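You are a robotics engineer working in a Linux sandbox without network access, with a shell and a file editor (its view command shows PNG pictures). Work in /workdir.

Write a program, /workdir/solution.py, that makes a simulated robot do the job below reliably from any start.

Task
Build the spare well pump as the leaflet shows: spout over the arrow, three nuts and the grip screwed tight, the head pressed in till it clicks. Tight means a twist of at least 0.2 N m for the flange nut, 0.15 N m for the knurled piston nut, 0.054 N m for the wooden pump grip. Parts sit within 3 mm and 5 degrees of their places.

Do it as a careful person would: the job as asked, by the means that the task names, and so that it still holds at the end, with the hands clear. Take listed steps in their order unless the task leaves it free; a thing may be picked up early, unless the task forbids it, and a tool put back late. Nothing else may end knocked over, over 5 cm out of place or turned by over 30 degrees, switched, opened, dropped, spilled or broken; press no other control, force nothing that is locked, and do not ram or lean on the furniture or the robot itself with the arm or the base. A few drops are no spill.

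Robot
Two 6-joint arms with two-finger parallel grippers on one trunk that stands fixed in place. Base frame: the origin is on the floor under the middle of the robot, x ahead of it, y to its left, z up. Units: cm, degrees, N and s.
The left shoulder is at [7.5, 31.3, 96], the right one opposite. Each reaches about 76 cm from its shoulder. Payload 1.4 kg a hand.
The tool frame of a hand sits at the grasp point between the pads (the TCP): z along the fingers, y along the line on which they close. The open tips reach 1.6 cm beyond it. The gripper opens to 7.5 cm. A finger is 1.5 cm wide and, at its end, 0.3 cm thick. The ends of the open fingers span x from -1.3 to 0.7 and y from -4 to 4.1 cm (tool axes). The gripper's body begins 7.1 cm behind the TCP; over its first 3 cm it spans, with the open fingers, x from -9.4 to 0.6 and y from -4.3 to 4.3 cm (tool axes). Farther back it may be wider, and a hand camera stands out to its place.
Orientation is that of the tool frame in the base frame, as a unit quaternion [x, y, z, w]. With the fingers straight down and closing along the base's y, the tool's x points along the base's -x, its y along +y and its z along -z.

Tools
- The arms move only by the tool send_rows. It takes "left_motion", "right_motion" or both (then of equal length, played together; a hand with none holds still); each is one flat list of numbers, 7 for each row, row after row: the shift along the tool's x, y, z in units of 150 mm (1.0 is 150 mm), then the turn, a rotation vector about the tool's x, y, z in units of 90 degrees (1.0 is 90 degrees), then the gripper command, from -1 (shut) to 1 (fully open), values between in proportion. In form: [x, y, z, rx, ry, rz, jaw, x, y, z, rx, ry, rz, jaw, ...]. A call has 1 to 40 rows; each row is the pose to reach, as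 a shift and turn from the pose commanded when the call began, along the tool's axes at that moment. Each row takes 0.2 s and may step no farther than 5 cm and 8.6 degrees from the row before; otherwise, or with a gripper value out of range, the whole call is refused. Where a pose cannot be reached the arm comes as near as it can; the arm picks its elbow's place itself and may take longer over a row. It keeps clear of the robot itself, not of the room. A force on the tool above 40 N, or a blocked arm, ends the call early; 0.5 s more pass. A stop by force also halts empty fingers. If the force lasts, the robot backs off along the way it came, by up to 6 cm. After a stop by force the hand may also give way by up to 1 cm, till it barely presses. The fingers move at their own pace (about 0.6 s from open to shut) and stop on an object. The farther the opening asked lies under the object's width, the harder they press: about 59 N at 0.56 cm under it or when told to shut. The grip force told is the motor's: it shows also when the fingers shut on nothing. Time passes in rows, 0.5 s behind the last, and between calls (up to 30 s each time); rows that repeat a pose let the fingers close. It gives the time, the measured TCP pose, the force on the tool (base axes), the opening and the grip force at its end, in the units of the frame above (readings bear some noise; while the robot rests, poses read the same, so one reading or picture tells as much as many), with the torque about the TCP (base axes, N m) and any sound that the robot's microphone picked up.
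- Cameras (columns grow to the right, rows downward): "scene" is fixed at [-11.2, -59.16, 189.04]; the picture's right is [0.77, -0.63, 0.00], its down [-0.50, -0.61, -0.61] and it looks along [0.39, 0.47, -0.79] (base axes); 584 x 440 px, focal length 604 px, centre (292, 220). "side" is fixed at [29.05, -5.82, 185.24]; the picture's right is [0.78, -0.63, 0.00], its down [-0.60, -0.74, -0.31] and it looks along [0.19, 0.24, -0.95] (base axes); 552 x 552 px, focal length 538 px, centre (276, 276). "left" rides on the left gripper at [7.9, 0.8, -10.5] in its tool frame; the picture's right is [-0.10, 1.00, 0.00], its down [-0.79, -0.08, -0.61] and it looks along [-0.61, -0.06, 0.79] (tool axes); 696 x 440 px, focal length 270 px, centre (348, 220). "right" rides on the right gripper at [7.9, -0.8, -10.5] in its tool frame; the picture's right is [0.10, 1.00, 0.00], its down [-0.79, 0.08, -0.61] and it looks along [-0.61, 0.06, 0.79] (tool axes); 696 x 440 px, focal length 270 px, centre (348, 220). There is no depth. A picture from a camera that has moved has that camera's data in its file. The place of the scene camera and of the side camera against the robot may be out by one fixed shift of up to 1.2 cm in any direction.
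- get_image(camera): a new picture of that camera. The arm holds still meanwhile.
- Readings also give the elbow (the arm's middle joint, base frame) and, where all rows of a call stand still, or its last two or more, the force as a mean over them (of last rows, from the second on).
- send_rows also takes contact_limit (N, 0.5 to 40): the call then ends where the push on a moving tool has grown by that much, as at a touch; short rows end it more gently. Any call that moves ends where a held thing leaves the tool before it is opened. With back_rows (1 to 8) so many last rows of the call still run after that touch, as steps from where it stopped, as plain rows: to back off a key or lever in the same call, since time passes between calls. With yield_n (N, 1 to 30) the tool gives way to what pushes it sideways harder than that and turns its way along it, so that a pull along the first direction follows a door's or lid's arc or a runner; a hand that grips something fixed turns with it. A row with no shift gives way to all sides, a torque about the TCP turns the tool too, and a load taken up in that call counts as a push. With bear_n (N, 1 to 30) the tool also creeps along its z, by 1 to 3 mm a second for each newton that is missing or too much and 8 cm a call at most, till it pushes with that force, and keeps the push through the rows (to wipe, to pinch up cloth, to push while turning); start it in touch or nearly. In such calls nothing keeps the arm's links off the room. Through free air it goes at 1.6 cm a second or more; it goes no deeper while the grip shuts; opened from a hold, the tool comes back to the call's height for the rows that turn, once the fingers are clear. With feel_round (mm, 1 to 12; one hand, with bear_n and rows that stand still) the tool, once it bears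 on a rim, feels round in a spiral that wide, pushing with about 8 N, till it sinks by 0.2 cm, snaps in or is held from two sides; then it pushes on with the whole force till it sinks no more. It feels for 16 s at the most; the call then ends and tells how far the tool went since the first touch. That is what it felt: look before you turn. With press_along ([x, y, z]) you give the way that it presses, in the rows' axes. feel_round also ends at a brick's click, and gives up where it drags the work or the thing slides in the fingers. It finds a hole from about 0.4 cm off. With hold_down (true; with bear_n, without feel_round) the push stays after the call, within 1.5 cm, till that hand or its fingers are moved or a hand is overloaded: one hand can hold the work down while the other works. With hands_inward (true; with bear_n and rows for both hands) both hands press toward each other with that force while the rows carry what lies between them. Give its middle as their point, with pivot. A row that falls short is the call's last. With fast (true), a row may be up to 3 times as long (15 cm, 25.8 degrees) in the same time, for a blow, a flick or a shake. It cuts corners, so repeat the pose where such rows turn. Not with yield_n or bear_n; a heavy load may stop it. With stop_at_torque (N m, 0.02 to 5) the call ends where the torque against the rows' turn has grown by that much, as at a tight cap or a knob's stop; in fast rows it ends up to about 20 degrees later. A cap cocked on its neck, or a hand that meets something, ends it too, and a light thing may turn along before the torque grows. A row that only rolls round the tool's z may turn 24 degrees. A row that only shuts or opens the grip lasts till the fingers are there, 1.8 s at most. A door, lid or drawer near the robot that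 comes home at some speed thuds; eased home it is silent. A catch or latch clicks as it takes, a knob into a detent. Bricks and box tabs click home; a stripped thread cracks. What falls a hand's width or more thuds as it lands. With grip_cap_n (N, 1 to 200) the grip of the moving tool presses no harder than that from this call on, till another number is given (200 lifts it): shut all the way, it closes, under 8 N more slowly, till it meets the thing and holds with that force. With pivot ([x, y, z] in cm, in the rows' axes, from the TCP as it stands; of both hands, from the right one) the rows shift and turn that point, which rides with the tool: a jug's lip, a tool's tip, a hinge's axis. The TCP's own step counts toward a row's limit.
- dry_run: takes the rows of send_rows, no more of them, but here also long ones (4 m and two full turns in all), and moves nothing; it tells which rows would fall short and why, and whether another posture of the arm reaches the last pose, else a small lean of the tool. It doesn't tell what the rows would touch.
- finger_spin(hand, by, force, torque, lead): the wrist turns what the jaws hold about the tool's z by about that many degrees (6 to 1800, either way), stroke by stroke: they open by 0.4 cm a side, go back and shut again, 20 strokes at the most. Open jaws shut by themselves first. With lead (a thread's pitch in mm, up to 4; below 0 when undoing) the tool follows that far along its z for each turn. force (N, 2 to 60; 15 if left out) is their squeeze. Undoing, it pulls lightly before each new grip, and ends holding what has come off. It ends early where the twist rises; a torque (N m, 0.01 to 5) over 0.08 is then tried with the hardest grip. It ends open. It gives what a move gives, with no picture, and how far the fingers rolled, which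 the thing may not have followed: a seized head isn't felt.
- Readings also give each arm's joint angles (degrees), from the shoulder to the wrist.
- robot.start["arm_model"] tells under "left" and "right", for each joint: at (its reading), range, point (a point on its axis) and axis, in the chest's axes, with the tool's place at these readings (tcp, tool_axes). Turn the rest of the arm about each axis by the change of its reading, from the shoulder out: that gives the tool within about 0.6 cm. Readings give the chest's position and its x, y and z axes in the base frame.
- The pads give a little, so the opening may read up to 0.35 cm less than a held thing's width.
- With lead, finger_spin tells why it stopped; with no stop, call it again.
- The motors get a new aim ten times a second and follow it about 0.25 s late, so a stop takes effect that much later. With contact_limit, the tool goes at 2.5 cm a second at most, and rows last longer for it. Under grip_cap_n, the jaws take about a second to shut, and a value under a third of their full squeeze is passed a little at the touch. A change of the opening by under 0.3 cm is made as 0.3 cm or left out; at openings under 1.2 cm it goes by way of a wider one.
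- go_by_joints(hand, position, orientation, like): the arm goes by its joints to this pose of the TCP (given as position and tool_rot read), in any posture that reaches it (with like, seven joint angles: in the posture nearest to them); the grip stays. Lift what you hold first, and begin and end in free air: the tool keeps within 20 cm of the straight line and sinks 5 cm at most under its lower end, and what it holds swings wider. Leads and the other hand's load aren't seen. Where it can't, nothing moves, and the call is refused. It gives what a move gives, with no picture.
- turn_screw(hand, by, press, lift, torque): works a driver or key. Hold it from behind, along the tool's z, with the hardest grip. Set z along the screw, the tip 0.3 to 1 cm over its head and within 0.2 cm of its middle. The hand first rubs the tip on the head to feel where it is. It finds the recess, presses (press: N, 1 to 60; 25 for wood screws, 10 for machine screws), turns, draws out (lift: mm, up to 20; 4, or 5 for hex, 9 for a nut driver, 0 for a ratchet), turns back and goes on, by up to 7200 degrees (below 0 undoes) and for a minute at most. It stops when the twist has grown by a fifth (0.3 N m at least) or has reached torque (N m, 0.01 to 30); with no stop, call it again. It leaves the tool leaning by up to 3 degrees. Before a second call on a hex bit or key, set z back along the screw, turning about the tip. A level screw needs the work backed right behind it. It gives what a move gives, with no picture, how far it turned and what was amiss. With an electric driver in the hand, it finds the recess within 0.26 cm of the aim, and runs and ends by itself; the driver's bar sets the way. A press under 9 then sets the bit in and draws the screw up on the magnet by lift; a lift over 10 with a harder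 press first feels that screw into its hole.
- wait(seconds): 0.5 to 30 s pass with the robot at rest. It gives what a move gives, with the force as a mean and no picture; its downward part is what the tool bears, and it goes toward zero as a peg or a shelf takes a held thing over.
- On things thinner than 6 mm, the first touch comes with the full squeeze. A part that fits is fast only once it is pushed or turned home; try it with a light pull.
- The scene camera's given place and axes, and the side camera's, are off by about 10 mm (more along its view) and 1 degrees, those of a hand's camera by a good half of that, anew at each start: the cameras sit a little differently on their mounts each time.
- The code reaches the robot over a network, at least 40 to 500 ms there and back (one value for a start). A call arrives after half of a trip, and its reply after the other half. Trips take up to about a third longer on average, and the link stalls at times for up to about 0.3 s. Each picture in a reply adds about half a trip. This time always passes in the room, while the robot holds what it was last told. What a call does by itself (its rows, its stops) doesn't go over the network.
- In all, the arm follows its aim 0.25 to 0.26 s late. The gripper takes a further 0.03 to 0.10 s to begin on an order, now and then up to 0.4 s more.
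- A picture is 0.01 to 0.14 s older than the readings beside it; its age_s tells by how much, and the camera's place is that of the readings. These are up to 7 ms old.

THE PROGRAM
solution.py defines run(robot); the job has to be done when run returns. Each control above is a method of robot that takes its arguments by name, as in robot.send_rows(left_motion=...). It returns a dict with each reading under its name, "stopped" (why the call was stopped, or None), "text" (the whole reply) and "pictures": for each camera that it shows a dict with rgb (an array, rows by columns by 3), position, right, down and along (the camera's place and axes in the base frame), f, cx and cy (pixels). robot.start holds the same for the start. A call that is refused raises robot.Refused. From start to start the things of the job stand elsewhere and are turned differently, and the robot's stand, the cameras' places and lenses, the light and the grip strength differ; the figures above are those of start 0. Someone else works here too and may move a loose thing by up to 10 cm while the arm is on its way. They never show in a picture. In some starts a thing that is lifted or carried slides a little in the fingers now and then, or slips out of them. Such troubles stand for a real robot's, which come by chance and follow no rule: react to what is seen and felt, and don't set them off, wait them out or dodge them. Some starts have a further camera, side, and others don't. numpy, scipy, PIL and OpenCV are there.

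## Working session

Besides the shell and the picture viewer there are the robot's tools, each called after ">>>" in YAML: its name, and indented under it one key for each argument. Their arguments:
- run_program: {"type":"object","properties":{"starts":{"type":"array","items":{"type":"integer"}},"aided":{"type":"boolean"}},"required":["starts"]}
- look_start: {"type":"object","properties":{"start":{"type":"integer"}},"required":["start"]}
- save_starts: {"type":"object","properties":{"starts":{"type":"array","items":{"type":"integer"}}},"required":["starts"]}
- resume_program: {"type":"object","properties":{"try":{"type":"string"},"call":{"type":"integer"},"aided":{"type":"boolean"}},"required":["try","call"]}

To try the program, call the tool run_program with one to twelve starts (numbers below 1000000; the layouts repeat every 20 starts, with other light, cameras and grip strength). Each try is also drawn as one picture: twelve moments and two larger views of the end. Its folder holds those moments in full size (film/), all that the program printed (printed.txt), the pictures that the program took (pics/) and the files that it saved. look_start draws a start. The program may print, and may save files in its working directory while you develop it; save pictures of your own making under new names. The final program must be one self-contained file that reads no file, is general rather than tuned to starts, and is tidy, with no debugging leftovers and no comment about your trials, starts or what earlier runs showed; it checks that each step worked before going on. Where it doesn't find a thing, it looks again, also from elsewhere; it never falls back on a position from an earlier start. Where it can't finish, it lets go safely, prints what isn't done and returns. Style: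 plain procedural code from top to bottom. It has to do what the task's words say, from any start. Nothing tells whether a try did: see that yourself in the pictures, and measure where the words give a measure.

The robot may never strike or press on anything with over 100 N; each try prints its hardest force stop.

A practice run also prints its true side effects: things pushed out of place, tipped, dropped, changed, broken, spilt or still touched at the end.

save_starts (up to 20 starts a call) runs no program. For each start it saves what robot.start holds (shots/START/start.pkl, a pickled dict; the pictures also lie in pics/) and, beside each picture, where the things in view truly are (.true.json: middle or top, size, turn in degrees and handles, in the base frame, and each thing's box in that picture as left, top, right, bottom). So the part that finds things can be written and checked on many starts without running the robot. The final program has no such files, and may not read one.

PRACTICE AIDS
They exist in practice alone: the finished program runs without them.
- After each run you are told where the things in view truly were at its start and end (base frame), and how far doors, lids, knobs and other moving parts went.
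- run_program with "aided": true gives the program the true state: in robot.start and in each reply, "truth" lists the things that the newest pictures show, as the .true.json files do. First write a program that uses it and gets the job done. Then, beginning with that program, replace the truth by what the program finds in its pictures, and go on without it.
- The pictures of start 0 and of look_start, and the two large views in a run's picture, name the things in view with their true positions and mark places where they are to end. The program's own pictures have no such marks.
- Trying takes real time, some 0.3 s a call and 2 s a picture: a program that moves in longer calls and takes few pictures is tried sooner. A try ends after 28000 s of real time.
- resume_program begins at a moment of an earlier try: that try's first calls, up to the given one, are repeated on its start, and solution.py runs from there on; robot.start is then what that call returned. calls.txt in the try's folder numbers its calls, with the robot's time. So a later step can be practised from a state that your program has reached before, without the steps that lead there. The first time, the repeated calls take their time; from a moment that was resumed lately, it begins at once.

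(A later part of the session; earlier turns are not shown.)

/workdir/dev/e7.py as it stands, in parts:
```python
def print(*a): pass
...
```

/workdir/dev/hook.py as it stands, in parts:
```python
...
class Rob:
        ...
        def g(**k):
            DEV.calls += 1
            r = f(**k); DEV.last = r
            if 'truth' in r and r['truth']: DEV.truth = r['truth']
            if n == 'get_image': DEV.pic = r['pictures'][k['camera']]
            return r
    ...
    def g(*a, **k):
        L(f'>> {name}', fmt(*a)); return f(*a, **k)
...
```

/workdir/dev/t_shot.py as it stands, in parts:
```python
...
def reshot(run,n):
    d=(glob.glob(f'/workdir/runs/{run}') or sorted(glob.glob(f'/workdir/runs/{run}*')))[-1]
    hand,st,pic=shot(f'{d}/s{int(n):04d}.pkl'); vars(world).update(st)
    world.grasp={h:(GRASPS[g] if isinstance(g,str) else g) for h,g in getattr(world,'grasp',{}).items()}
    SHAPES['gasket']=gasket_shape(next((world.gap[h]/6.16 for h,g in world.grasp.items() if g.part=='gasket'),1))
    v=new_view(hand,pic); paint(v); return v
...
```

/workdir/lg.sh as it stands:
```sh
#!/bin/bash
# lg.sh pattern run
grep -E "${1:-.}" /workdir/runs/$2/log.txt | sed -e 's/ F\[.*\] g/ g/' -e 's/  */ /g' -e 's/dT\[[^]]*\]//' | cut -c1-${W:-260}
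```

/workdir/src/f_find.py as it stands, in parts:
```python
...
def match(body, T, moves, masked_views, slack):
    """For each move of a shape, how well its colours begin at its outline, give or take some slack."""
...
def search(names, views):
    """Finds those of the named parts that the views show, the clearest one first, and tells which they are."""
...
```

View /workdir/v/a.png

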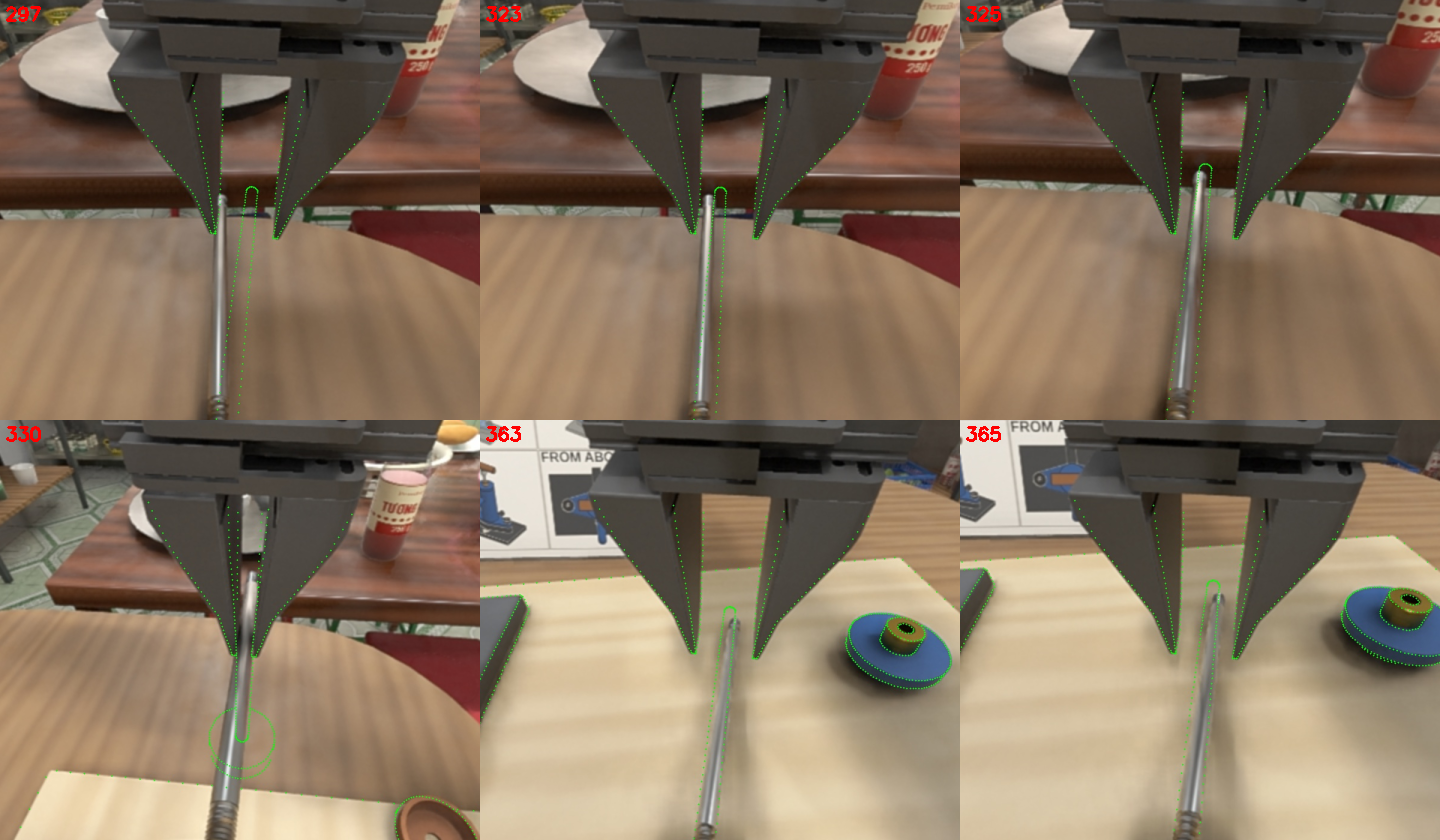

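```bash
cd /workdir && grep -h "grip_cap_n': [0-9]\{1,2\}}" runs/04[0-9]_*/log.txt | sed -e 's/.* g\([0-9.]*\/[0-9.]*\).*grip_cap_n.: \([0-9]*\).*/\2 \1/' | sort | awk '{a[$1]=a[$1]" "$2} END{for(k in a) print k":"a[k]}'; W=200 ./lg.sh "^#(40[3-9]|41[0-9]) " 049_start9; cd dev; cat > t_cls.py <<'E'
exec(open('/workdir/dev/t_shot.py').read().split("if __name__")[0])
COL=np.array([(150,220,250),(40,40,40),(220,80,0),(0,200,220),(40,60,140),(0,110,255),(90,130,150),(255,0,255)],np.uint8)
ims=[]
x0,y0,x1,y1=[int(x) for x in os.environ.get('BOX','250 80 450 420').split()]
for n in sys.argv[2:]:
    v=reshot(sys.argv[1],n)
    a=(v.rgb[::-1,::-1,::-1]**0.8*255).astype(np.uint8)[y0:y1,x0:x1]; b=(v.colours@COL.astype(float)).astype(np.uint8)[::-1,::-1][y0:y1,x0:x1]
    ims.append(cv2.resize(np.hstack([a,b]),None,fx=1.5,fy=1.5,interpolation=cv2.INTER_NEAREST))
cv2.imwrite('/workdir/v/a.png',np.hstack(ims))
E
BOX='280 150 410 430' python t_cls.py 049_start9 297 363 401
```

```text
12: 0.74/30.1 0.74/42.3 0.78/9.5
15: 4.17/11.5 4.22/11.1
30: 1.17/28.4 1.18/24.8 1.18/26.0 1.18/28.2 2.44/26.4 2.44/26.4 2.44/26.8 2.44/27.0 2.44/27.5 2.44/27.8 2.44/28.6 2.45/25.8 2.45/25.8 2.45/25.9 2.45/26.0 2.45/26.0 2.45/26.7 2.45/31.5 2.46/29.2 2.48/27.0 2.51/30.6 2.54/29.8 2.55/25.4 2.55/30.2 2.59/28.1 2.59/28.2 2.6/25.9 2.6/27.3
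40: 2.42/33.9
#403 look r  boar:524/96 head:796/98 barr:337/100 foot:1002/98 nut2:310/98 righ:212/100 pist:609/49/t81! |
#404 t632 r n1 (51.43 -19.93 75.67 h1.8 p9.7 r0.1) lag[-0.13 0.07 0.06] [0.1 0.3 0. ] g2.61/0.1 
#405 t633 r n1 (51.47 -19.92 75.64 h1.8 p9.8 r0.2) lag[-0.14 0.1 0.06] [0.1 0.3 0. ] g2.61/0.0 
#406 t636 r n3 (51.52 -20.00 75.58 h1.8 p10.0 r0.0) lag[-0.09 0.02 -0. ] [0. 0.2 0. ] g0.78/9.5 {'grip_cap_n': 12} 
#407 t640 r n20 (39.36 -20.44 87.95 h2.1 p10.0 r0.3) lag[-0.07 -0.04 -0.21] [0.3 0.1 0.2] g0.78/10.7 
#408 t641 r n3 (39.36 -20.44 87.96 h2.1 p10.0 r0.3) lag[-0.07 -0.04 -0.2 ] [0.3 0.1 0.2] g0.78/10.2 {'grip_cap_n': 200} 
#409 look r  boar:521/93 head:335/99 barr:890/88 foot:975/89 grip:389/83 nut1:122/86 nut2:111/91 seal:260/83 pist:510/97 righ:109/39/t98! | piston d[-3.37 -0.03 -0.46] off[-16.42 -23.41 -12.96] tilt25
#410 t646 r n2 (43.33 -19.23 88.35 h1.9 p10.2 r0.6) lag[-0.02 0.01 -0.07] [ 0.3 -0. -0.1] g0.78/10.2 
#411 t648 r n8 (47.66 -21.90 86.70 h59.8 p34.7 r0.1) lag[-0.38 -0.21 -0.21] [-0.6 0.5 -0.3] g0.78/10.0 
#412 look r  boar:598/100 barr:253/89 foot:472/85 nut2:98/91 pist:517/95 righ:109/59 | piston d[0.14 0.27 0.13] off[ -3.77 -23.07 -14.42] tilt1.8
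#413 t649 r n1 (47.67 -21.79 85.25 h59.8 p32.0 r0.4) lag[-0.43 -0.19 -0.11] [-0.5 0.7 -0.2] g0.78/10.1 
#414 t650 r n1 (48.02 -21.71 85.14 h59.8 p32.3 r0.2) lag[-0.39 -0.26 -0.32] [-0.6 0.9 -0.3] g0.78/10.0 
#415 t651 r n1 (47.98 -21.69 85.13 h59.8 p32.3 r0.2) lag[-0.43 -0.27 -0.42] [-0.7 1. -0.4] g0.78/10.4 
#416 t652 r n1 (48.02 -21.65 85.30 h60.0 p32.3 r0.2) lag[-0.4 -0.25 -0.34] [-0.8 1.1 -0.3] g0.78/10.5 
#417 t653 r n3 (48.07 -21.68 84.87 h60.1 p32.4 r0.1) lag[-0.36 -0.28 -0.12] [-0.8 0.9 -0.1] g0.78/10.1 
#418 t654 r n2 (48.29 -21.61 84.90 h59.9 p32.9 r-0.2) lag[-0.13 -0.21 -0.1 ] [-0.5 0.4 -0.3] g2.57/0.0 {'grip_cap_n': 200} 
#419 t656 r n3 (47.15 -23.54 88.16 h59.9 p33.1 r-0.4) lag[-0.05 -0.07 -0.11] [ 0.1 -0.2 -0.1] g2.57/0.1 
```

View /workdir/v/a.png

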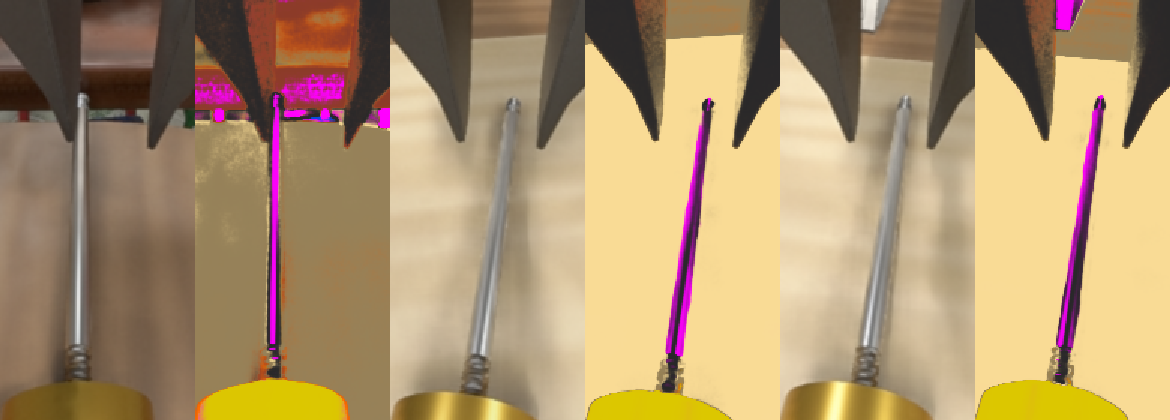

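```bash
cd /workdir && W=200 ./lg.sh "." 049_start9 | sed -n '/knurled nut on/,/free_hands/p' | head -8;  W=200 ./lg.sh "." 049_start13 | sed -n '/put the poppet in/,/free_hands/p' | head -28; W=200 ./lg.sh "^(>>>>|!!!!|==|    [a-z]+[0-9]? depth)" 049_start15 | head -40
```

```text
>>>> put the knurled nut on
>> reach left knurl (28.01 -15.50 74.85 h-2.6 p49.9 r-0.1)
#488 t733 l n11 (30.67 -8.21 86.33 h-13.0 p50.3 r-0.3) lag[5.69 6.86 8.81] [ -1. -0.4 -11.2] g4.29/0.0 ["left hand out of reach, approached as far as the arm can: row 8 (row 8: the arm would meet the 
>> park right
#489 t736 r n12 (26.93 -37.93 100.89 h9.9 p20.2 r0.0) lag[-0.14 0.07 -0.13] [-0.1 0. 0. ] g6.08/0.2 
#490 t737 l n4 (30.69 -8.18 86.32 h-12.9 p50.3 r-0.4) lag[5.73 6.92 8.77] [ -1.1 -0.3 -10.9] g4.29/0.2 ["left hand out of reach, approached as far as the arm can: row 1 (row 1: the arm would meet the 
#491 t738 l n4 (30.69 -8.18 86.31 h-12.9 p50.3 r-0.3) lag[5.73 6.92 8.77] [ -1. -0.3 -10.9] g4.29/0.0 ["left hand out of reach, approached as far as the arm can: row 1 (row 1: the arm would meet the r
!!!! Trouble('the left hand finds no free way') ['thread_on', 'bring_in', 'fetch', 'pick', 'reach', 'travel']
>>>> put the poppet in
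>> reach right poppet (32.23 7.15 75.89 h1.7 p40.1 r-0.0)
#192 t294 r n4 (32.33 5.95 81.58 h1.3 p48.1 r-0.3) lag[ 2.7 -1.18 2.65] [-0.1 -8.2 -0.6] g3.06/0.1 ["right hand out of reach, approached as far as the arm can: row 3 (row 3: the arm would meet the rob
>> park left
#193 t298 l n12 (27.07 38.14 100.59 h-9.9 p20.6 r-0.3) lag[ 0.01 0.19 -0.37] [-0.2 -0.4 0.1] g7.49/0.1 
#194 t299 r n1 (32.32 5.97 81.60 h1.3 p48.1 r-0.3) lag[ 2.68 -1.15 2.7 ] [ 0.1 -8.1 -0.7] g3.06/0.1 ["right hand out of reach, approached as far as the arm can: row 1 (row 1: the arm would meet the ro
#195 t300 r n1 (32.32 5.97 81.60 h1.3 p48.1 r-0.3) lag[ 2.68 -1.15 2.7 ] [ 0.1 -8.1 -0.7] g3.06/0.1 ["right hand out of reach, approached as far as the arm can: row 1 (row 1: the arm would meet the ro
!!!! Trouble('the right hand finds no free way') ['lay_in', 'bring_in', 'fetch', 'pick', 'reach', 'travel']
>> free_hands 
== survey1 call 20 t 30 real 46
>>>> bring the foot within reach
== s0 call 129 t 170 real 219
>>>> lay the gasket on
 gasket depth 2.90 (0.04 0.05 3.50 tilt0.7@-172 yaw-0.2)
== s1 call 165 t 210 real 283
>>>> put the poppet in
 poppet depth 1.57 (-0.11 0.05 1.93 tilt0.8@-24 yaw127.4)
== s2 call 201 t 248 real 330
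>>>> set the barrel on
!!!! Trouble('the barrel is not where it should be') ['lay_in', 'bring_in', 'fetch', 'pick', 'reach', 'expect']
== survey2 call 226 t 287 real 377
>>>> set the barrel on
 barrel depth 2.60 (0.06 -0.08 3.80 tilt0.2@54 yaw-0.1)
== s3 call 282 t 342 real 449
>>>> put the first flange nut on
 nut1 depth 1.02 (0.02 -6.58 5.38 tilt0.6@134 yaw121.6)
== s4 call 329 t 392 real 529
>>>> put the second flange nut on
 nut2 depth 1.04 (-0.03 6.60 5.36 tilt0.7@-159 yaw124.3)
== s5 call 383 t 455 real 619
>>>> tighten the flange nuts
!!!! Trouble('the nut2 is not between the fingers') ['tighten_nuts', 'tighten', 'shut_on']
== survey3 call 599 t 833 real 1193
== survey4 call 617 t 867 real 1227
>>>> put the second flange nut on
!!!! Trouble('the nut2 is out of reach') ['put_on_nut', 'bring_in', 'fetch', 'move_aside']
== survey5 call 635 t 902 real 1259
>>>> put the second flange nut on
!!!! Trouble('the nut2 is out of reach') ['put_on_nut', 'bring_in', 'fetch', 'move_aside']
== survey6 call 653 t 932 real 1289
>>>> put the second flange nut on
!!!! Trouble('the nut2 is out of reach') ['put_on_nut', 'bring_in', 'fetch', 'move_aside']
== survey7 call 671 t 965 real 1321
>>>> put the second flange nut on
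!!!! Trouble('the nut2 is out of reach') ['put_on_nut', 'bring_in', 'fetch', 'move_aside']
== survey8 call 689 t 995 real 1351
>>>> put the second flange nut on
!!!! Trouble('the nut2 is out of reach') ['put_on_nut', 'bring_in', 'fetch', 'move_aside']
== survey9 call 707 t 1027 real 1382
```

```bash
cd /workdir && grep -h "would meet" runs/*/log.txt | sed -e 's/^#[0-9]* t[0-9]* //' -e 's/lag.*would meet/ meets/' | cut -c1-150 | sort | uniq | head -30; W=215 ./lg.sh "." 049_start15 | sed -n '/tighten the flange nuts/,/free_hands/p' | grep -v "^>> \(expect\)" | awk 'NR<42'
```

```text
l n1 (47.68 -4.25 81.61 h-11.9 p39.7 r0.9)  meets the other arm; short by 0.9 cm and 0.0 degrees)']
l n1 (52.27 2.74 79.52 h-89.9 p16.9 r1.2)  meets the other arm; short by 1.2 cm and 2.0 degrees)']
l n1 (52.40 2.55 79.39 h-89.9 p16.9 r1.1)  meets the other arm; short by 1.2 cm and 2.0 degrees)']
l n1 (52.45 2.33 79.84 h-89.6 p17.4 r1.1)  meets the other arm; short by 1.5 cm and 3.0 degrees)']
l n1 (52.45 2.33 79.85 h-89.6 p17.4 r1.1)  meets the other arm; short by 1.8 cm and 3.0 degrees)']
l n1 (52.49 2.57 79.78 h-89.5 p17.2 r0.9)  meets the other arm; short by 2.0 cm and 1.0 degrees)']
l n11 (30.67 -8.21 86.33 h-13.0 p50.3 r-0.3)  meets the robot's body; short by 0.8 cm and 1.0 degrees)"]
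l n13 (42.95 9.69 82.95 h3.1 p49.5 r0.5)  meets the other arm; short by 0.6 cm and 3.0 degrees)']
l n13 (52.36 2.60 79.40 h-89.9 p16.9 r1.2)  meets the other arm; short by 0.3 cm and 1.0 degrees)']
l n14 (25.21 -0.78 84.57 h-9.3 p42.6 r-0.8)  meets the robot's body; short by 2.5 cm and 1.0 degrees)"]
l n14 (25.22 -0.79 84.51 h-9.0 p42.8 r-0.3)  meets the robot's body; short by 2.4 cm and 1.0 degrees)"]
l n15 (25.69 -0.26 84.24 h-4.2 p41.7 r-0.3)  meets the robot's body; short by 1.2 cm and 1.0 degrees)"]
l n15 (25.72 -0.08 84.31 h-3.8 p41.9 r-0.5)  meets the robot's body; short by 1.5 cm and 1.0 degrees)"]
l n15 (25.75 -0.19 84.33 h-4.1 p41.7 r-0.5)  meets the robot's body; short by 1.3 cm and 1.0 degrees)"]
l n15 (52.48 2.57 79.82 h-89.5 p17.3 r1.0)  meets the other arm; short by 0.4 cm and 0.0 degrees)']
l n2 (52.27 2.73 79.51 h-89.9 p16.9 r1.2)  meets the other arm; short by 1.1 cm and 2.0 degrees)']
l n2 (52.27 2.74 79.51 h-89.9 p16.9 r1.2)  meets the other arm; short by 1.1 cm and 2.0 degrees)']
l n2 (52.27 2.74 79.52 h-89.9 p16.9 r1.2)  meets the other arm; short by 1.1 cm and 2.0 degrees)']
l n2 (52.27 2.76 79.50 h-89.9 p16.9 r1.2)  meets the other arm; short by 1.1 cm and 2.0 degrees)']
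l n2 (52.27 2.76 79.50 h-89.9 p16.9 r1.2)  meets the other arm; short by 1.2 cm and 2.0 degrees)']
l n2 (52.28 2.74 79.47 h-89.9 p16.9 r1.2)  meets the other arm; short by 1.1 cm and 2.0 degrees)']
l n2 (52.28 2.74 79.48 h-89.9 p16.9 r1.2)  meets the other arm; short by 1.1 cm and 2.0 degrees)']
l n2 (52.28 2.74 79.48 h-89.9 p16.9 r1.2)  meets the other arm; short by 1.2 cm and 2.0 degrees)']
l n2 (52.28 2.75 79.49 h-89.9 p16.9 r1.2)  meets the other arm; short by 1.1 cm and 2.0 degrees)']
l n2 (52.30 2.70 79.45 h-89.9 p16.9 r1.2)  meets the other arm; short by 1.1 cm and 2.0 degrees)']
l n2 (52.30 2.70 79.46 h-89.9 p16.9 r1.2)  meets the other arm; short by 1.1 cm and 2.0 degrees)']
l n2 (52.30 2.70 79.46 h-89.9 p16.9 r1.2)  meets the other arm; short by 1.2 cm and 2.0 degrees)']
l n2 (52.31 2.65 79.43 h-89.9 p16.9 r1.2)  meets the other arm; short by 1.2 cm and 2.0 degrees)']
l n2 (52.31 2.66 79.43 h-89.9 p16.9 r1.2)  meets the other arm; short by 1.2 cm and 2.0 degrees)']
l n2 (52.31 2.66 79.44 h-89.9 p16.9 r1.2)  meets the other arm; short by 1.1 cm and 2.0 degrees)']
>>>> tighten the flange nuts
>> begin_strokes left nut1 0 -80 p65
#384 t458 l n4 (45.72 14.42 85.68 h-26.7 p64.8 r-0.1) lag[0. 0.02 0.1 ] [0.1 0.1 0.3] g4.07/0.0 
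#385 t459 l n2 (49.34 14.57 81.95 h-39.7 p65.0 r-0.1) lag[-0.05 0.05 0.07] [-0.1 0.1 0.3] g4.07/0.0 
#386 look l  boar:329/100 foot:1057/85 grip:111/94 barr:803/89 nut1:177/100 pist:345/88 left:228/100 |
#387 t460 l n2 (51.42 12.77 80.69 h-39.9 p65.0 r0.2) lag[-0.05 0.02 0.07] [ 0.2 -0.2 0.1] g4.07/0.0 
#388 t462 l n6 (51.20 12.03 80.56 h-0.3 p65.2 r0.0) lag[-0.06 -0.15 -0.06] [ 0.1 -0.2 -0.2] g4.07/0.1 {'fast': True} 
>> begin_strokes right nut2 75 5 p65
#389 t464 r n4 (49.90 -3.08 81.78 h40.7 p64.9 r-0.0) lag[-0.15 0.14 -0.09] [-0.2 0. 0.7] g4.0/0.1 
#390 look r  boar:226/95 foot:1091/85 grip:346/79 barr:640/88 nut2:168/100 knur:110/84 righ:224/98 |
#391 t465 r n2 (51.96 -1.22 80.44 h40.5 p65.0 r-0.3) lag[-0.18 0.24 -0.14] [-0.2 -0.2 0.5] g4.0/0.1 
#392 t466 r n1 (52.05 -1.49 80.42 h40.3 p64.8 r-0.1) lag[-0.25 0.21 -0.3 ] [-0.4 -0.1 0.7] g4.0/0.1 
#393 t467 r n1 (52.03 -1.49 80.42 h39.9 p64.8 r0.2) lag[-0.31 0.21 -0.36] [-0.2 0.1 0.5] g4.0/0.0 
#394 t468 r n1 (52.08 -1.50 80.53 h39.9 p64.9 r0.2) lag[-0.3 0.18 -0.32] [-0.2 0.1 0.5] g4.0/0.1 
#395 t469 r n6 (52.45 -1.58 80.67 h75.2 p64.9 r-0.1) lag[-0.24 0.13 -0.05] [-0.2 -0.2 0.2] g4.0/0.0 {'fast': True} 
#396 t478 l n36 (51.32 12.14 80.69 h-0.1 p65.1 r-0.1) lag[ 0.04 -0.1 0.07] [-0.1 -0.1 -0.1] g4.03/0.0 {'fast': True} 
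#396 t478 r n36 (52.52 -1.63 80.59 h75.2 p64.9 r0.1) lag[-0.2 0.13 -0.13] [-0.1 0.1 0.2] g4.03/0.1 {'fast': True} 
#397 look l  head:67/97 foot:1100/81 barr:1036/96 nut1:244/100 nut2:205/96 left:282/100 |
#398 look r  foot:940/85 grip:378/100 barr:424/85 nut2:229/89 righ:224/95 |
#399 t488 l n36 (51.27 12.15 80.55 h-0.2 p65.3 r0.2) lag[-0. -0.09 0.02] [ 0.2 -0.3 -0.2] g4.0/0.0 {'fast': True} 
#399 t488 r n36 (52.41 -1.67 80.55 h75.4 p64.9 r-0.4) lag[-0.31 0.09 -0.06] [-0.2 -0.3 0.4] g4.0/0.2 {'fast': True} 
#400 look l  head:62/99 foot:1158/83 barr:1038/94 nut1:244/100 nut2:205/94 left:282/100 |
#401 look r  foot:957/90 grip:399/100 barr:456/89 nut2:219/86 righ:224/98 |
#402 t498 l n36 (51.26 12.26 80.41 h-0.1 p65.3 r0.1) lag[-0.01 0.02 -0.03] [ 0.1 -0.3 -0.2] g4.03/0.1 {'fast': True} 
#402 t498 r n36 (52.45 -1.56 80.44 h75.2 p65.0 r-0.2) lag[-0.25 0.19 -0.06] [-0.1 -0.2 0.2] g4.0/0.0 {'fast': True} 
#403 look l  foot:1145/81 barr:1028/94 nut1:243/93 nut2:211/98 left:282/100 |
#404 look r  foot:971/91 grip:403/100 barr:460/88 nut2:230/90 righ:224/98 |
#405 t508 l n36 (51.25 12.19 80.31 h-0.3 p65.2 r0.1) lag[-0.02 -0.05 -0.05] [ 0.1 -0.2 -0.3] g4.03/0.1 {'fast': True} 
#405 t508 r n36 (52.40 -1.55 80.35 h75.2 p65.0 r0.0) lag[-0.3 0.2 -0.1] [-0. 0. 0.2] g4.03/0.2 {'fast': True} 
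#406 look l  head:60/77 foot:1264/89 barr:1058/85 nut1:242/82 nut2:209/98 left:282/98 |
#407 look r  foot:915/80 grip:387/94 barr:421/86 nut2:228/90 righ:224/96 |
#408 t518 l n36 (51.31 12.09 80.26 h-0.2 p65.5 r-0.0) lag[ 0.05 -0.15 0. ] [-0. -0.5 -0.2] g4.03/0.1 {'fast': True} 
#408 t518 r n36 (52.45 -1.59 80.23 h75.1 p65.1 r0.0) lag[-0.25 0.16 -0.17] [ 0.1 -0. 0.1] g4.0/0.1 {'fast': True} 
#409 look l  foot:1261/82 barr:991/95 nut1:255/99 nut2:214/93 left:282/100 |
#410 look r  foot:931/86 grip:419/98 barr:455/85 nut2:227/99 righ:224/98 |
#411 t528 l n36 (51.21 12.13 80.22 h-0.2 p65.4 r0.2) lag[-0.06 -0.11 -0. ] [ 0.2 -0.4 -0.2] g4.03/0.1 {'fast': True} 
#411 t528 r n36 (52.44 -1.57 80.30 h75.0 p64.8 r-0.2) lag[-0.26 0.18 -0.01] [-0.2 -0.2 0. ] g4.03/0.0 {'fast': True} 
#412 look l  head:64/81 foot:1234/82 barr:1005/93 nut1:243/94 nut2:213/98 left:282/100 |
#413 look r  foot:940/89 grip:409/100 barr:464/88 nut2:227/85 righ:224/96 |
#414 t538 l n36 (51.17 12.15 80.11 h0.0 p65.2 r-0.0) lag[-0.1 -0.09 -0.02] [-0. -0.2 0. ] g4.07/0.0 {'fast': True} 
#414 t538 r n36 (52.37 -1.58 80.12 h75.3 p65.1 r-0.1) lag[-0.33 0.17 -0.11] [ 0.1 -0.1 0.3] g4.0/0.0 {'fast': True} 
```

```bash
cd /workdir && W=330 ./lg.sh "." 049_start15 | sed -n '/^#415/,/free_hands/p' | grep -E "look|n13|n4 .*g[34]|n3 |stopped|!!" | sed -e 's/lag\[[^]]*\] \[[^]]*\]//' | cut -c1-150 | awk 'NR<20 || NR>100' | head -70; grep -E "^#[0-9]+ t[0-9]+ [lr] n(13|4) " runs/049_start15/log.txt | sed -n '/^#42[0-9]/,/^#58/p' | awk '{print $1,$3,$4}' | head -0
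```

```text
#415 look l  head:64/97 foot:1348/83 barr:960/93 nut1:242/96 nut2:209/93 left:282/100 |
#416 look r  foot:900/88 grip:418/100 barr:439/81 nut2:228/95 righ:224/100 |
#418 look l  head:64/91 foot:1350/84 barr:974/93 nut1:241/98 nut2:207/95 left:282/100 |
#419 look r  foot:903/91 grip:426/100 barr:440/88 nut2:217/94 righ:224/96 |
#421 look l  foot:1408/87 barr:1019/93 nut1:233/98 nut2:207/100 left:282/100 |
#422 look r  foot:869/80 grip:448/90 barr:437/83 nut2:209/96 righ:224/98 |
#424 look l  foot:1442/87 barr:969/90 nut1:191/97 nut2:153/83 left:282/100 head:69/58/t0! |
#425 look r  foot:782/82 barr:400/83 nut2:208/94 righ:228/98 grip:414/61/t22! |
#427 t572 l n3 (51.24 12.24 79.73 h0.2 p65.0 r0.0)  g2.48/60.4 {'grip_cap_n': 200} 
#429 t577 l n4 (51.95 12.84 79.81 h-54.7 p64.8 r-0.2)  g4.03/0.1 
#432 look l  foot:1519/85 barr:933/95 nut1:190/98 nut2:158/83 left:282/100 head:66/52/t0! |
#434 t582 l n3 (51.26 12.21 79.76 h0.2 p65.1 r0.1)  g2.55/60.5 {'grip_cap_n': 200} 
#436 t587 l n4 (51.95 12.88 79.77 h-54.6 p64.7 r-0.4)  g4.07/0.1 
#439 look l  foot:1550/86 barr:926/96 nut1:196/96 nut2:147/89 left:282/100 head:68/46/t0! |
#441 t593 l n3 (51.24 12.22 79.71 h0.2 p65.1 r0.2)  g2.55/59.3 {'grip_cap_n': 200} 
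#443 t598 l n4 (51.90 12.86 79.80 h-54.6 p65.0 r-0.6)  g4.07/0.0 
#446 look l  foot:1511/88 barr:948/92 nut1:197/96 nut2:145/84 left:282/100 head:67/48/t0! |
#448 t603 l n3 (51.22 12.29 79.80 h0.2 p65.0 r0.1)  g2.55/60.4 {'grip_cap_n': 200} 
#450 t608 l n4 (51.98 12.78 79.84 h-55.1 p64.8 r-0.4)  g4.07/0.0 
```

```bash
cd /workdir && for r in 049_start15 049_start9; do python - <<E
import re
L=open('runs/$r/log.txt').read().split('>>>> tighten the flange nuts')[1].split('>>>>')[0].split('\n')
out=[]
for i,l in enumerate(L):
    m=re.match(r'#(\d+) t\d+ ([lr]) n13 .*F(\[.*?\]) T\[.*?, .*?, (.*?)\] g(\S+)',l)
    if m and ' n4 ' in L[i+1]:
        t2=float(re.search(r'T\[.*?, .*?, (.*?)\]',L[i+1]).group(1)); out.append(f'{m.group(1)}{m.group(2)}:{float(m.group(4))-t2:.2f}')
print(' '.join(out))
E
done
```

```text
(no output)
```

```bash
cd /workdir && cat > dev/tw.py <<'E'
import re,sys
for r in sys.argv[1:]:
    L=open(f'/workdir/runs/{r}/log.txt').read().split('\n')
    out=[]
    for i,l in enumerate(L[:-1]):
        if l.startswith('>>>> tighten'): out.append('\n'+l[13:25])
        m=re.match(r'#(\d+) t\d+ ([lr]) n14 .*F(\[.*?\]) T\[.*?, .*?, (.*?)\] g(\S+)',l)
        if m and ' n4 ' in L[i+1] and float(m.group(5).split('/')[1])>20:
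            t2=float(re.search(r'T\[.*?, .*?, (.*?)\]',L[i+1]).group(1)); out.append(f'{m.group(1)}{m.group(2)}:{float(m.group(4))-t2:.2f}({t2:.2f})')
    print(r,' '.join(out))
E
python dev/tw.py 049_start15 049_start9; W=250 ./lg.sh "." 049_start15 | sed -n '/^#585/,/free_hands/p' | head; python dev/mont.py 049_start15 398 425 446 
```

```text
049_start15 
the flange n 428l:-0.05(0.07) 435l:0.16(0.05) 442l:0.21(0.04) 449l:0.25(0.04) 456l:0.16(0.06) 463l:0.26(0.06) 470l:0.35(0.02) 478r:0.03(0.01) 485r:0.05(-0.01) 492r:-0.01(0.03) 499r:0.16(-0.03) 506r:0.43(0.06) 513r:0.19(0.02) 520r:0.10(0.01) 527r:-0.04(0.04) 534r:0.00(0.02) 541r:0.02(0.01) 548r:0.06(0.03) 555r:0.17(0.00) 562r:0.08(0.01) 569r:-0.01(0.02)
049_start9 
the flange n 253l:0.48(0.03) 260l:0.42(0.01) 267l:0.39(0.04) 275r:0.48(0.04) 282r:0.53(0.02) 289r:0.45(0.08)
```

View /workdir/v/a.png

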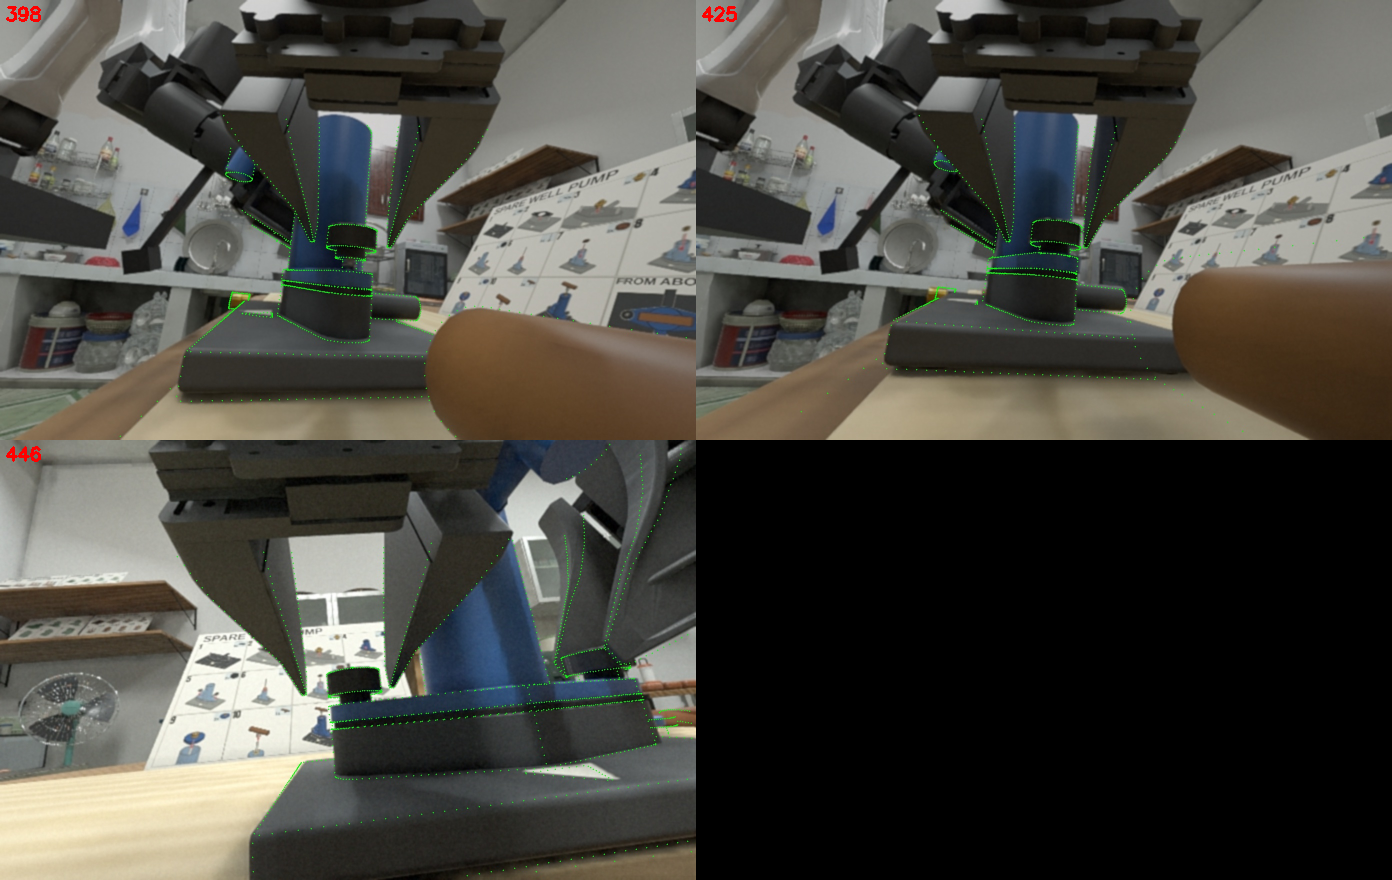

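```bash
cd /workdir && grep -E "^#(420|423|47[5-9]|48[0-2]|50[4-9]|51[0]|52[5-9]|53[01]|57[0-9]) " runs/049_start15/log.txt | sed -e 's/  */ /g' -e "s/{'[a-z_]*': [A-Za-z0-9]*}//" -e 's/dT\[[^]]*\]//' | cut -c1-190; python dev/mont.py 049_start15 482 510 531 573 -c 300 200 1392 880 -s 0.6 -n 2
```

```text
#420 t558 l n36 (51.29 12.22 80.04 h-0.3 p65.1 r-0.1) lag[ 0.03 -0.02 0.07] [-0.1 -0.1 -0.3] F[-0.4, 0.3, 0.7] T[-0.01, -0.01, -0.02] g4.03/0.0  
#420 t558 r n36 (52.53 -1.70 79.98 h75.1 p64.9 r-0.0) lag[-0.17 0.06 -0.12] [-0.1 -0. 0.1] F[-3.6, 0.0, 1.0] T[0.03, 0.0, -0.05] g4.0/0.0  
#423 t568 l n36 (51.28 12.24 79.94 h-0.1 p65.5 r0.1) lag[ 0.02 -0. 0.05] [ 0.1 -0.5 -0.1] F[-0.6, 0.5, 0.5] T[0.02, 0.01, 0.0] g4.03/0.0  
#423 t568 r n36 (52.48 -1.67 79.88 h75.1 p64.8 r-0.1) lag[-0.21 0.08 -0.15] [-0.3 -0.1 0.1] F[-4.0, -1.0, 1.6] T[0.01, -0.04, -0.09] g4.07/0.2  
#475 t645 l n3 (47.45 12.47 81.18 h0.5 p65.1 r0.3) lag[ 0.07 0.07 -0.28] [ 0.2 0.2 -0. ] F[1.8, -0.6, -1.7] T[0.02, 0.03, -0.04] g3.96/0.1 
#476 t646 r n1 (52.34 -1.61 79.78 h75.5 p64.9 r0.0) lag[-0.35 0.16 -0.21] [-0.1 -0. 0.6] F[-0.4, 0.3, -2.2] T[0.04, -0.02, 0.01] g4.07/0.0 
#477 t647 r n3 (52.64 -1.72 79.70 h75.2 p64.7 r-0.8) lag[-0.06 0.06 -0.28] [-0.5 -0.8 0.3] F[-0.5, 0.6, 0.1] T[0.02, -0.21, -0.03] g2.48/60.5  
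#478 t650 r n14 (51.80 -1.46 79.74 h20.1 p64.9 r-0.3) lag[-0.32 0.08 -0.37] [-1.3 -0. 1.1] F[5.9, 2.3, -2.0] T[-0.22, -0.29, 0.04] g2.41/60.5 
#479 t653 r n4 (51.86 -1.51 79.67 h20.2 p64.9 r-0.4) lag[-0.26 0.03 -0.44] [-1.3 -0.1 1.2] F[0.6, -0.4, -0.3] T[0.0, 0.01, 0.01] g4.0/0.0 
#480 t654 r n1 (51.78 -1.31 79.86 h20.3 p64.8 r-0.2) lag[-0.26 0.05 -0.13] [-0.2 0.1 0.3] F[3.4, 1.6, -2.1] T[-0.07, 0.01, 0.01] g4.0/0.1 
#481 t656 r n6 (52.43 -1.65 79.93 h74.8 p65.0 r0.5) lag[-0.3 0.19 -0.07] [0.1 0.2 0.2] F[0.3, 0.8, 0.7] T[0.0, 0.09, -0.06] g4.0/0.2  
#482 look r  foot:883/68 barr:444/58 nut2:189/94 righ:224/98 grip:474/52/t0! |
#504 t691 r n1 (52.45 -1.65 79.88 h75.4 p65.0 r0.1) lag[-0.24 0.12 -0.15] [-0. 0.1 0.4] F[-0.2, -0.8, -0.2] T[0.0, -0.02, 0.0] g4.0/0.2 
#505 t692 r n3 (52.02 -1.53 79.81 h75.9 p65.0 r1.4) lag[-0.68 0.26 -0.23] [0.4 1.3 1. ] F[-2.5, -0.5, 1.2] T[-0.06, -0.11, -0.04] g2.48/59.7  
#506 t696 r n14 (51.87 -1.25 79.84 h22.1 p64.7 r-0.9) lag[-0.28 0.37 -0.09] [-0.6 -0.4 2.1] F[0.5, -2.1, 1.7] T[0.11, 0.13, 0.49] g2.41/60.1 
#507 t697 r n4 (51.91 -1.44 79.78 h20.9 p64.5 r-0.7) lag[-0.24 0.18 -0.15] [-0.4 -0. 0.9] F[-0.8, 0.3, 0.7] T[0.0, 0.03, 0.06] g4.03/0.1 
#508 t698 r n1 (51.77 -1.24 79.82 h20.6 p64.7 r-0.4) lag[-0.27 0.13 -0.21] [-0.5 0.1 0.5] F[-0.1, -0.5, -0.4] T[-0.02, -0.03, 0.03] g4.03/0.1 
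#509 t700 r n6 (52.46 -1.80 79.92 h75.0 p64.7 r-0.0) lag[-0.27 0.08 -0.1 ] [-0.3 0. -0. ] F[-3.5, -0.7, 0.4] T[0.01, -0.04, -0.06] g4.03/0.1  
#510 look r  foot:915/63 grip:410/95 barr:384/80 nut2:210/64 righ:224/93 |
#525 t722 r n1 (52.39 -1.66 79.79 h75.3 p64.5 r0.0) lag[-0.3 0.12 -0.19] [-0.5 0.1 0.3] F[0.0, 0.2, -1.0] T[0.02, 0.01, -0.01] g4.0/0.0 
#526 t724 r n3 (51.91 -1.55 79.67 h76.1 p64.6 r1.4) lag[-0.79 0.26 -0.32] [-0.1 1.4 1.1] F[-1.3, -0.5, 1.4] T[-0.02, 0.04, -0.06] g2.55/59.7  
#527 t727 r n14 (51.96 -1.32 79.85 h21.1 p64.9 r-0.5) lag[-0.25 0.31 -0.01] [ 0. -0.3 0.9] F[-3.5, -2.1, 2.6] T[0.06, 0.1, 0.0] g2.44/60.0 
#528 t729 r n4 (51.91 -1.38 79.76 h20.9 p64.6 r-0.3) lag[-0.3 0.26 -0.1 ] [0.1 0.1 0.7] F[-0.2, -0.4, -0.7] T[0.04, -0.03, 0.04] g4.03/0.1 
#529 t730 r n1 (51.79 -1.22 79.78 h20.6 p64.6 r-0.5) lag[-0.25 0.14 -0.19] [-0.6 0.2 0.6] F[-0.1, -1.8, -0.3] T[0.01, -0.01, 0.02] g4.03/0.1 
#530 t731 r n6 (52.52 -1.76 79.85 h75.2 p65.2 r-0.0) lag[-0.24 0.13 -0.13] [ 0.2 -0. 0.1] F[-2.7, -1.1, 0.5] T[-0.05, -0.05, -0.05] g4.03/0.0  
#531 look r  foot:903/74 barr:379/82 nut2:200/55 righ:224/98 grip:446/66/t28! |
#570 t791 r n4 (52.19 -0.98 80.59 h24.9 p66.7 r0.5) lag[0.04 0.05 0.13] [ 0.2 -0.3 -0. ] F[0.9, -0.4, -0.7] T[0.0, -0.04, 0.02] g4.0/0.1 
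#571 t792 r n1 (51.95 -1.28 79.94 h20.2 p65.2 r-0.0) lag[-0.02 -0.07 0.1 ] [ 0. -0.2 0.3] F[2.1, -0.9, 0.9] T[-0.05, 0.05, 0.07] g4.0/0.1 
#572 t794 r n6 (52.27 -1.55 80.11 h75.4 p65.6 r0.7) lag[-0.27 0.2 0.26] [0.7 0.4 0.5] F[-2.7, 0.7, 1.0] T[0.03, 0.01, -0.01] g4.0/0.9  
#573 look r  foot:838/61 barr:360/66 righ:224/98 grip:446/53/t0! nut2:208/49/t50! |
#574 t795 r n1 (52.34 -1.51 80.14 h75.8 p65.6 r0.5) lag[-0.2 0.22 0.29] [0.6 0.3 0.8] F[-3.4, 0.0, 1.3] T[0.0, -0.01, -0.02] g4.0/0.5 
#575 t797 r n3 (51.88 -1.13 80.40 h77.0 p66.9 r1.5) lag[-0.67 0.61 0.54] [2.1 0.9 2.1] F[-2.0, 2.4, 3.4] T[-0.01, 0.1, 0.03] g0.0/44.7  
#576 t798 l n2 (47.42 12.37 81.29 h0.4 p65.2 r0.1) lag[ 0.02 -0.01 -0.17] [ 0.1 0.1 -0.1] F[-0.3, -0.9, -0.3] T[0.01, -0.04, 0.0] g5.37/0.1  
#577 t799 l n2 (44.01 12.11 82.85 h0.1 p65.2 r0.0) lag[ 0.15 -0.15 -0.13] [-0.1 -0.1 -0.2] F[1.5, -0.4, -2.1] T[-0.02, -0.02, -0.01] g5.37/0.1 
#578 t800 r n2 (52.22 -1.27 80.41 h76.3 p66.7 r0.7) lag[-0.32 0.46 0.57] [1.8 0.2 1.3] F[-1.4, 2.1, 2.4] T[0.02, 0.08, 0.03] g1.41/0.2  
#579 t801 r n2 (51.44 -4.92 81.95 h76.0 p66.3 r0.8) lag[ 0.09 -0.07 -0.04] [-0.3 0.1 -0.3] F[2.8, 1.5, -1.0] T[-0.02, -0.03, -0.01] g1.41/0.0 
```

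View /workdir/v/a.png

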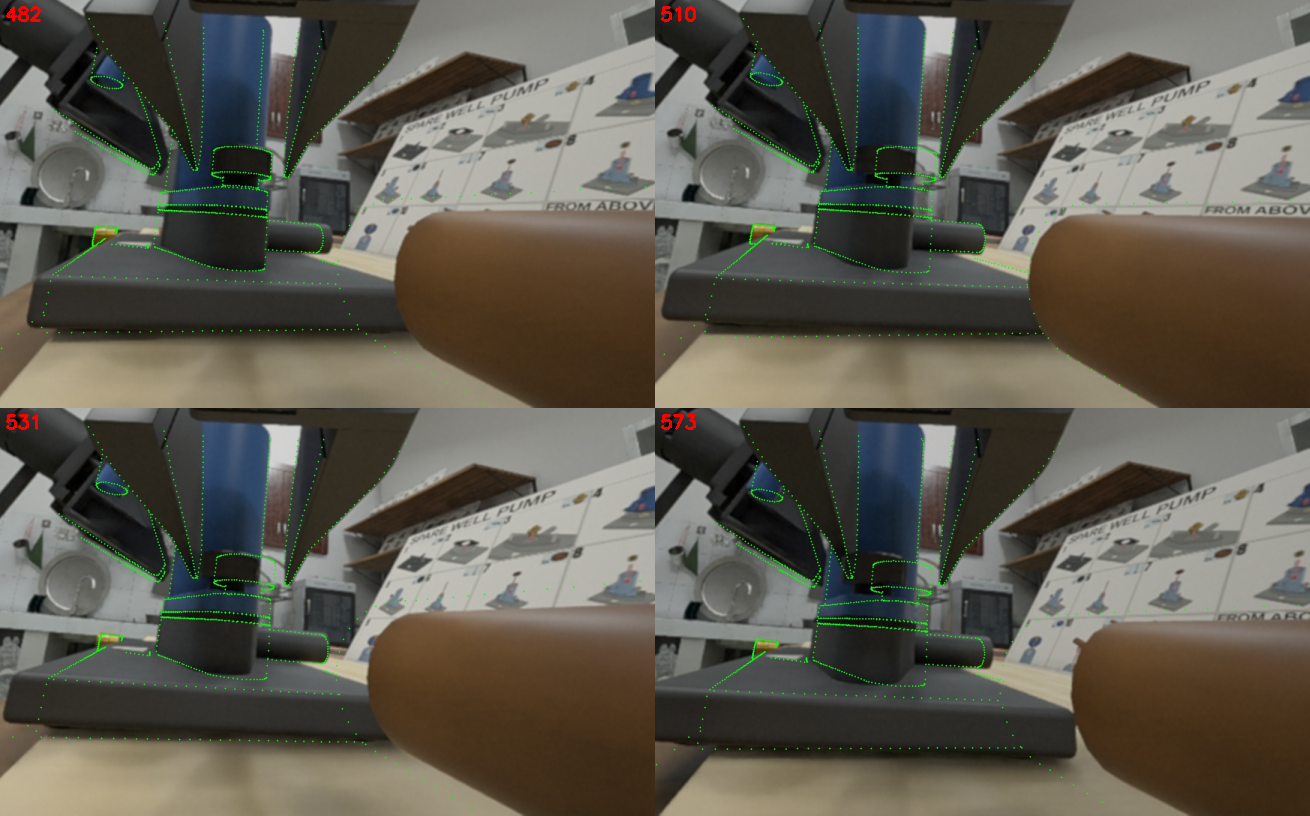

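```bash
cd /workdir && W=150 ./lg.sh "^    (foot|barrel|piston|head|grip|seal) \(|^== survey|>> lay" 049_start15 | head -42; W=230 ./lg.sh "." 049_start15 | sed -n '/set the barrel on/,/free_hands/p' | head -12
```

```text
>> lay head (65.97 -16.76 73.20 tilt0.0@0 yaw0.0)
>> lay foot (68.19 17.10 73.20 tilt0.0@0 yaw0.0)
>> lay grip (52.79 -14.76 73.23 tilt0.0@0 yaw0.0)
>> lay barrel (68.23 46.17 73.20 tilt0.0@0 yaw177.0)
>> lay gasket (51.97 46.13 74.05 tilt0.0@0 yaw0.0)
>> lay foot (68.19 17.10 73.20 tilt0.0@0 yaw180.0)
>> lay poppet (54.57 27.61 73.20 tilt0.0@0 yaw0.0)
>> lay nut1 (52.70 14.90 73.20 tilt0.0@0 yaw0.0)
>> lay piston (47.99 -21.62 73.20 tilt0.0@0 yaw0.0)
>> lay nut2 (56.54 9.76 73.20 tilt0.0@0 yaw0.0)
>> lay knurl (41.73 31.24 73.20 tilt90.0@0 yaw0.0)
>> lay seal (68.41 -25.39 72.98 tilt28.0@-90 yaw-90.0)
 foot (68.17 17.19 73.15 tilt0.7@11 yaw179.9) None 
 barrel (68.02 46.19 73.18 tilt0.3@-5 yaw179.7) None 
 piston (47.78 -21.77 73.29 tilt0.2@52 yaw-0.8) None 
 seal (68.49 -25.32 72.74 tilt32.9@-85 yaw-90.3) None 
 head (65.97 -16.82 73.13 tilt0.2@21 yaw-1.0) None 
 grip (52.96 -14.82 73.22 tilt0.4@-90 yaw0.5) None 
== survey1 call 20 t 30 real 46
>> lay nut1 (49.34 31.71 73.22 tilt0.0@0 yaw60.0)
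>> lay nut2 (49.34 21.74 73.22 tilt0.0@0 yaw-60.7)
>> lay nut2 (49.33 24.28 73.22 tilt0.0@0 yaw-60.3)
>> lay foot (62.93 12.89 73.16 tilt0.4@40 yaw-146.7)
>> lay foot (57.60 8.24 73.19 tilt0.2@16 yaw-178.6)
>> lay foot (54.38 6.42 73.28 tilt0.2@-24 yaw-165.1)
>> lay foot (52.66 5.70 73.32 tilt0.3@-70 yaw-177.2)
>>>> lay the gasket on
>> lay barrel (73.82 45.89 73.20 tilt0.0@0 yaw180.0)
 foot (52.44 5.74 73.28 tilt0.1@-46 yaw-177.2) None 
 barrel (73.68 45.89 73.18 tilt0.4@15 yaw179.8) None 
 piston (48.01 -21.59 73.28 tilt0.3@15 yaw3.9) None 
 seal (68.71 -25.11 72.76 tilt31.7@-85 yaw-89.4) None 
 head (66.19 -16.60 73.15 tilt0.1@91 yaw-0.5) None 
 grip (53.20 -14.67 73.19 tilt0.4@-76 yaw0.9) None 
== survey2 call 226 t 287 real 377
>> lay nut2 (49.48 24.24 73.20 tilt0.0@0 yaw-60.2)
>> lay head (65.96 -16.73 73.20 tilt0.0@0 yaw0.0)
>> lay grip (53.36 -14.78 73.23 tilt0.0@0 yaw0.0)
>> lay nut2 (55.31 -4.40 73.20 tilt0.0@0 yaw0.0)
 foot (52.39 5.63 73.29 tilt0.2@-8 yaw-177.3) None 3
 barrel (52.36 5.67 77.11 tilt0.1@-92 yaw-177.4) foot 
 piston (47.95 -21.70 73.30 tilt0.3@13 yaw4.5) None 
>>>> set the barrel on
>> reach left barrel (68.21 46.29 83.95 h9.8 p54.6 r0.1)
#202 t253 l n8 (53.46 33.51 95.18 h12.1 p54.9 r-0.1) lag[-0.09 0. -0.22] [ 0.2 -0.1 -0.2] g7.33/0.0 
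#203 t254 l n5 (64.85 45.86 86.27 h10.0 p54.9 r0.2) lag[-0.15 0.13 -0.01] [ 0.2 -0.3 0.2] g7.33/0.0 
#204 look l  boar:439/100 left:294/100 barr:785/38/t41! |
>> expect barrel 785/0.38/0.41
!!!! Trouble('the barrel is not where it should be') ['lay_in', 'bring_in', 'fetch', 'pick', 'reach', 'expect']
>> free_hands 
>>>> set the barrel on
>> reach left barrel (73.81 45.92 83.92 h9.8 p64.6 r-0.0)
#227 t297 l n12 (70.14 45.28 85.72 h9.6 p64.2 r-0.2) lag[-0.11 -0.01 0.1 ] [-0.2 0.3 -0.2] g7.4/0.1 
#228 look l  boar:283/100 barr:610/90 left:294/99 |
```

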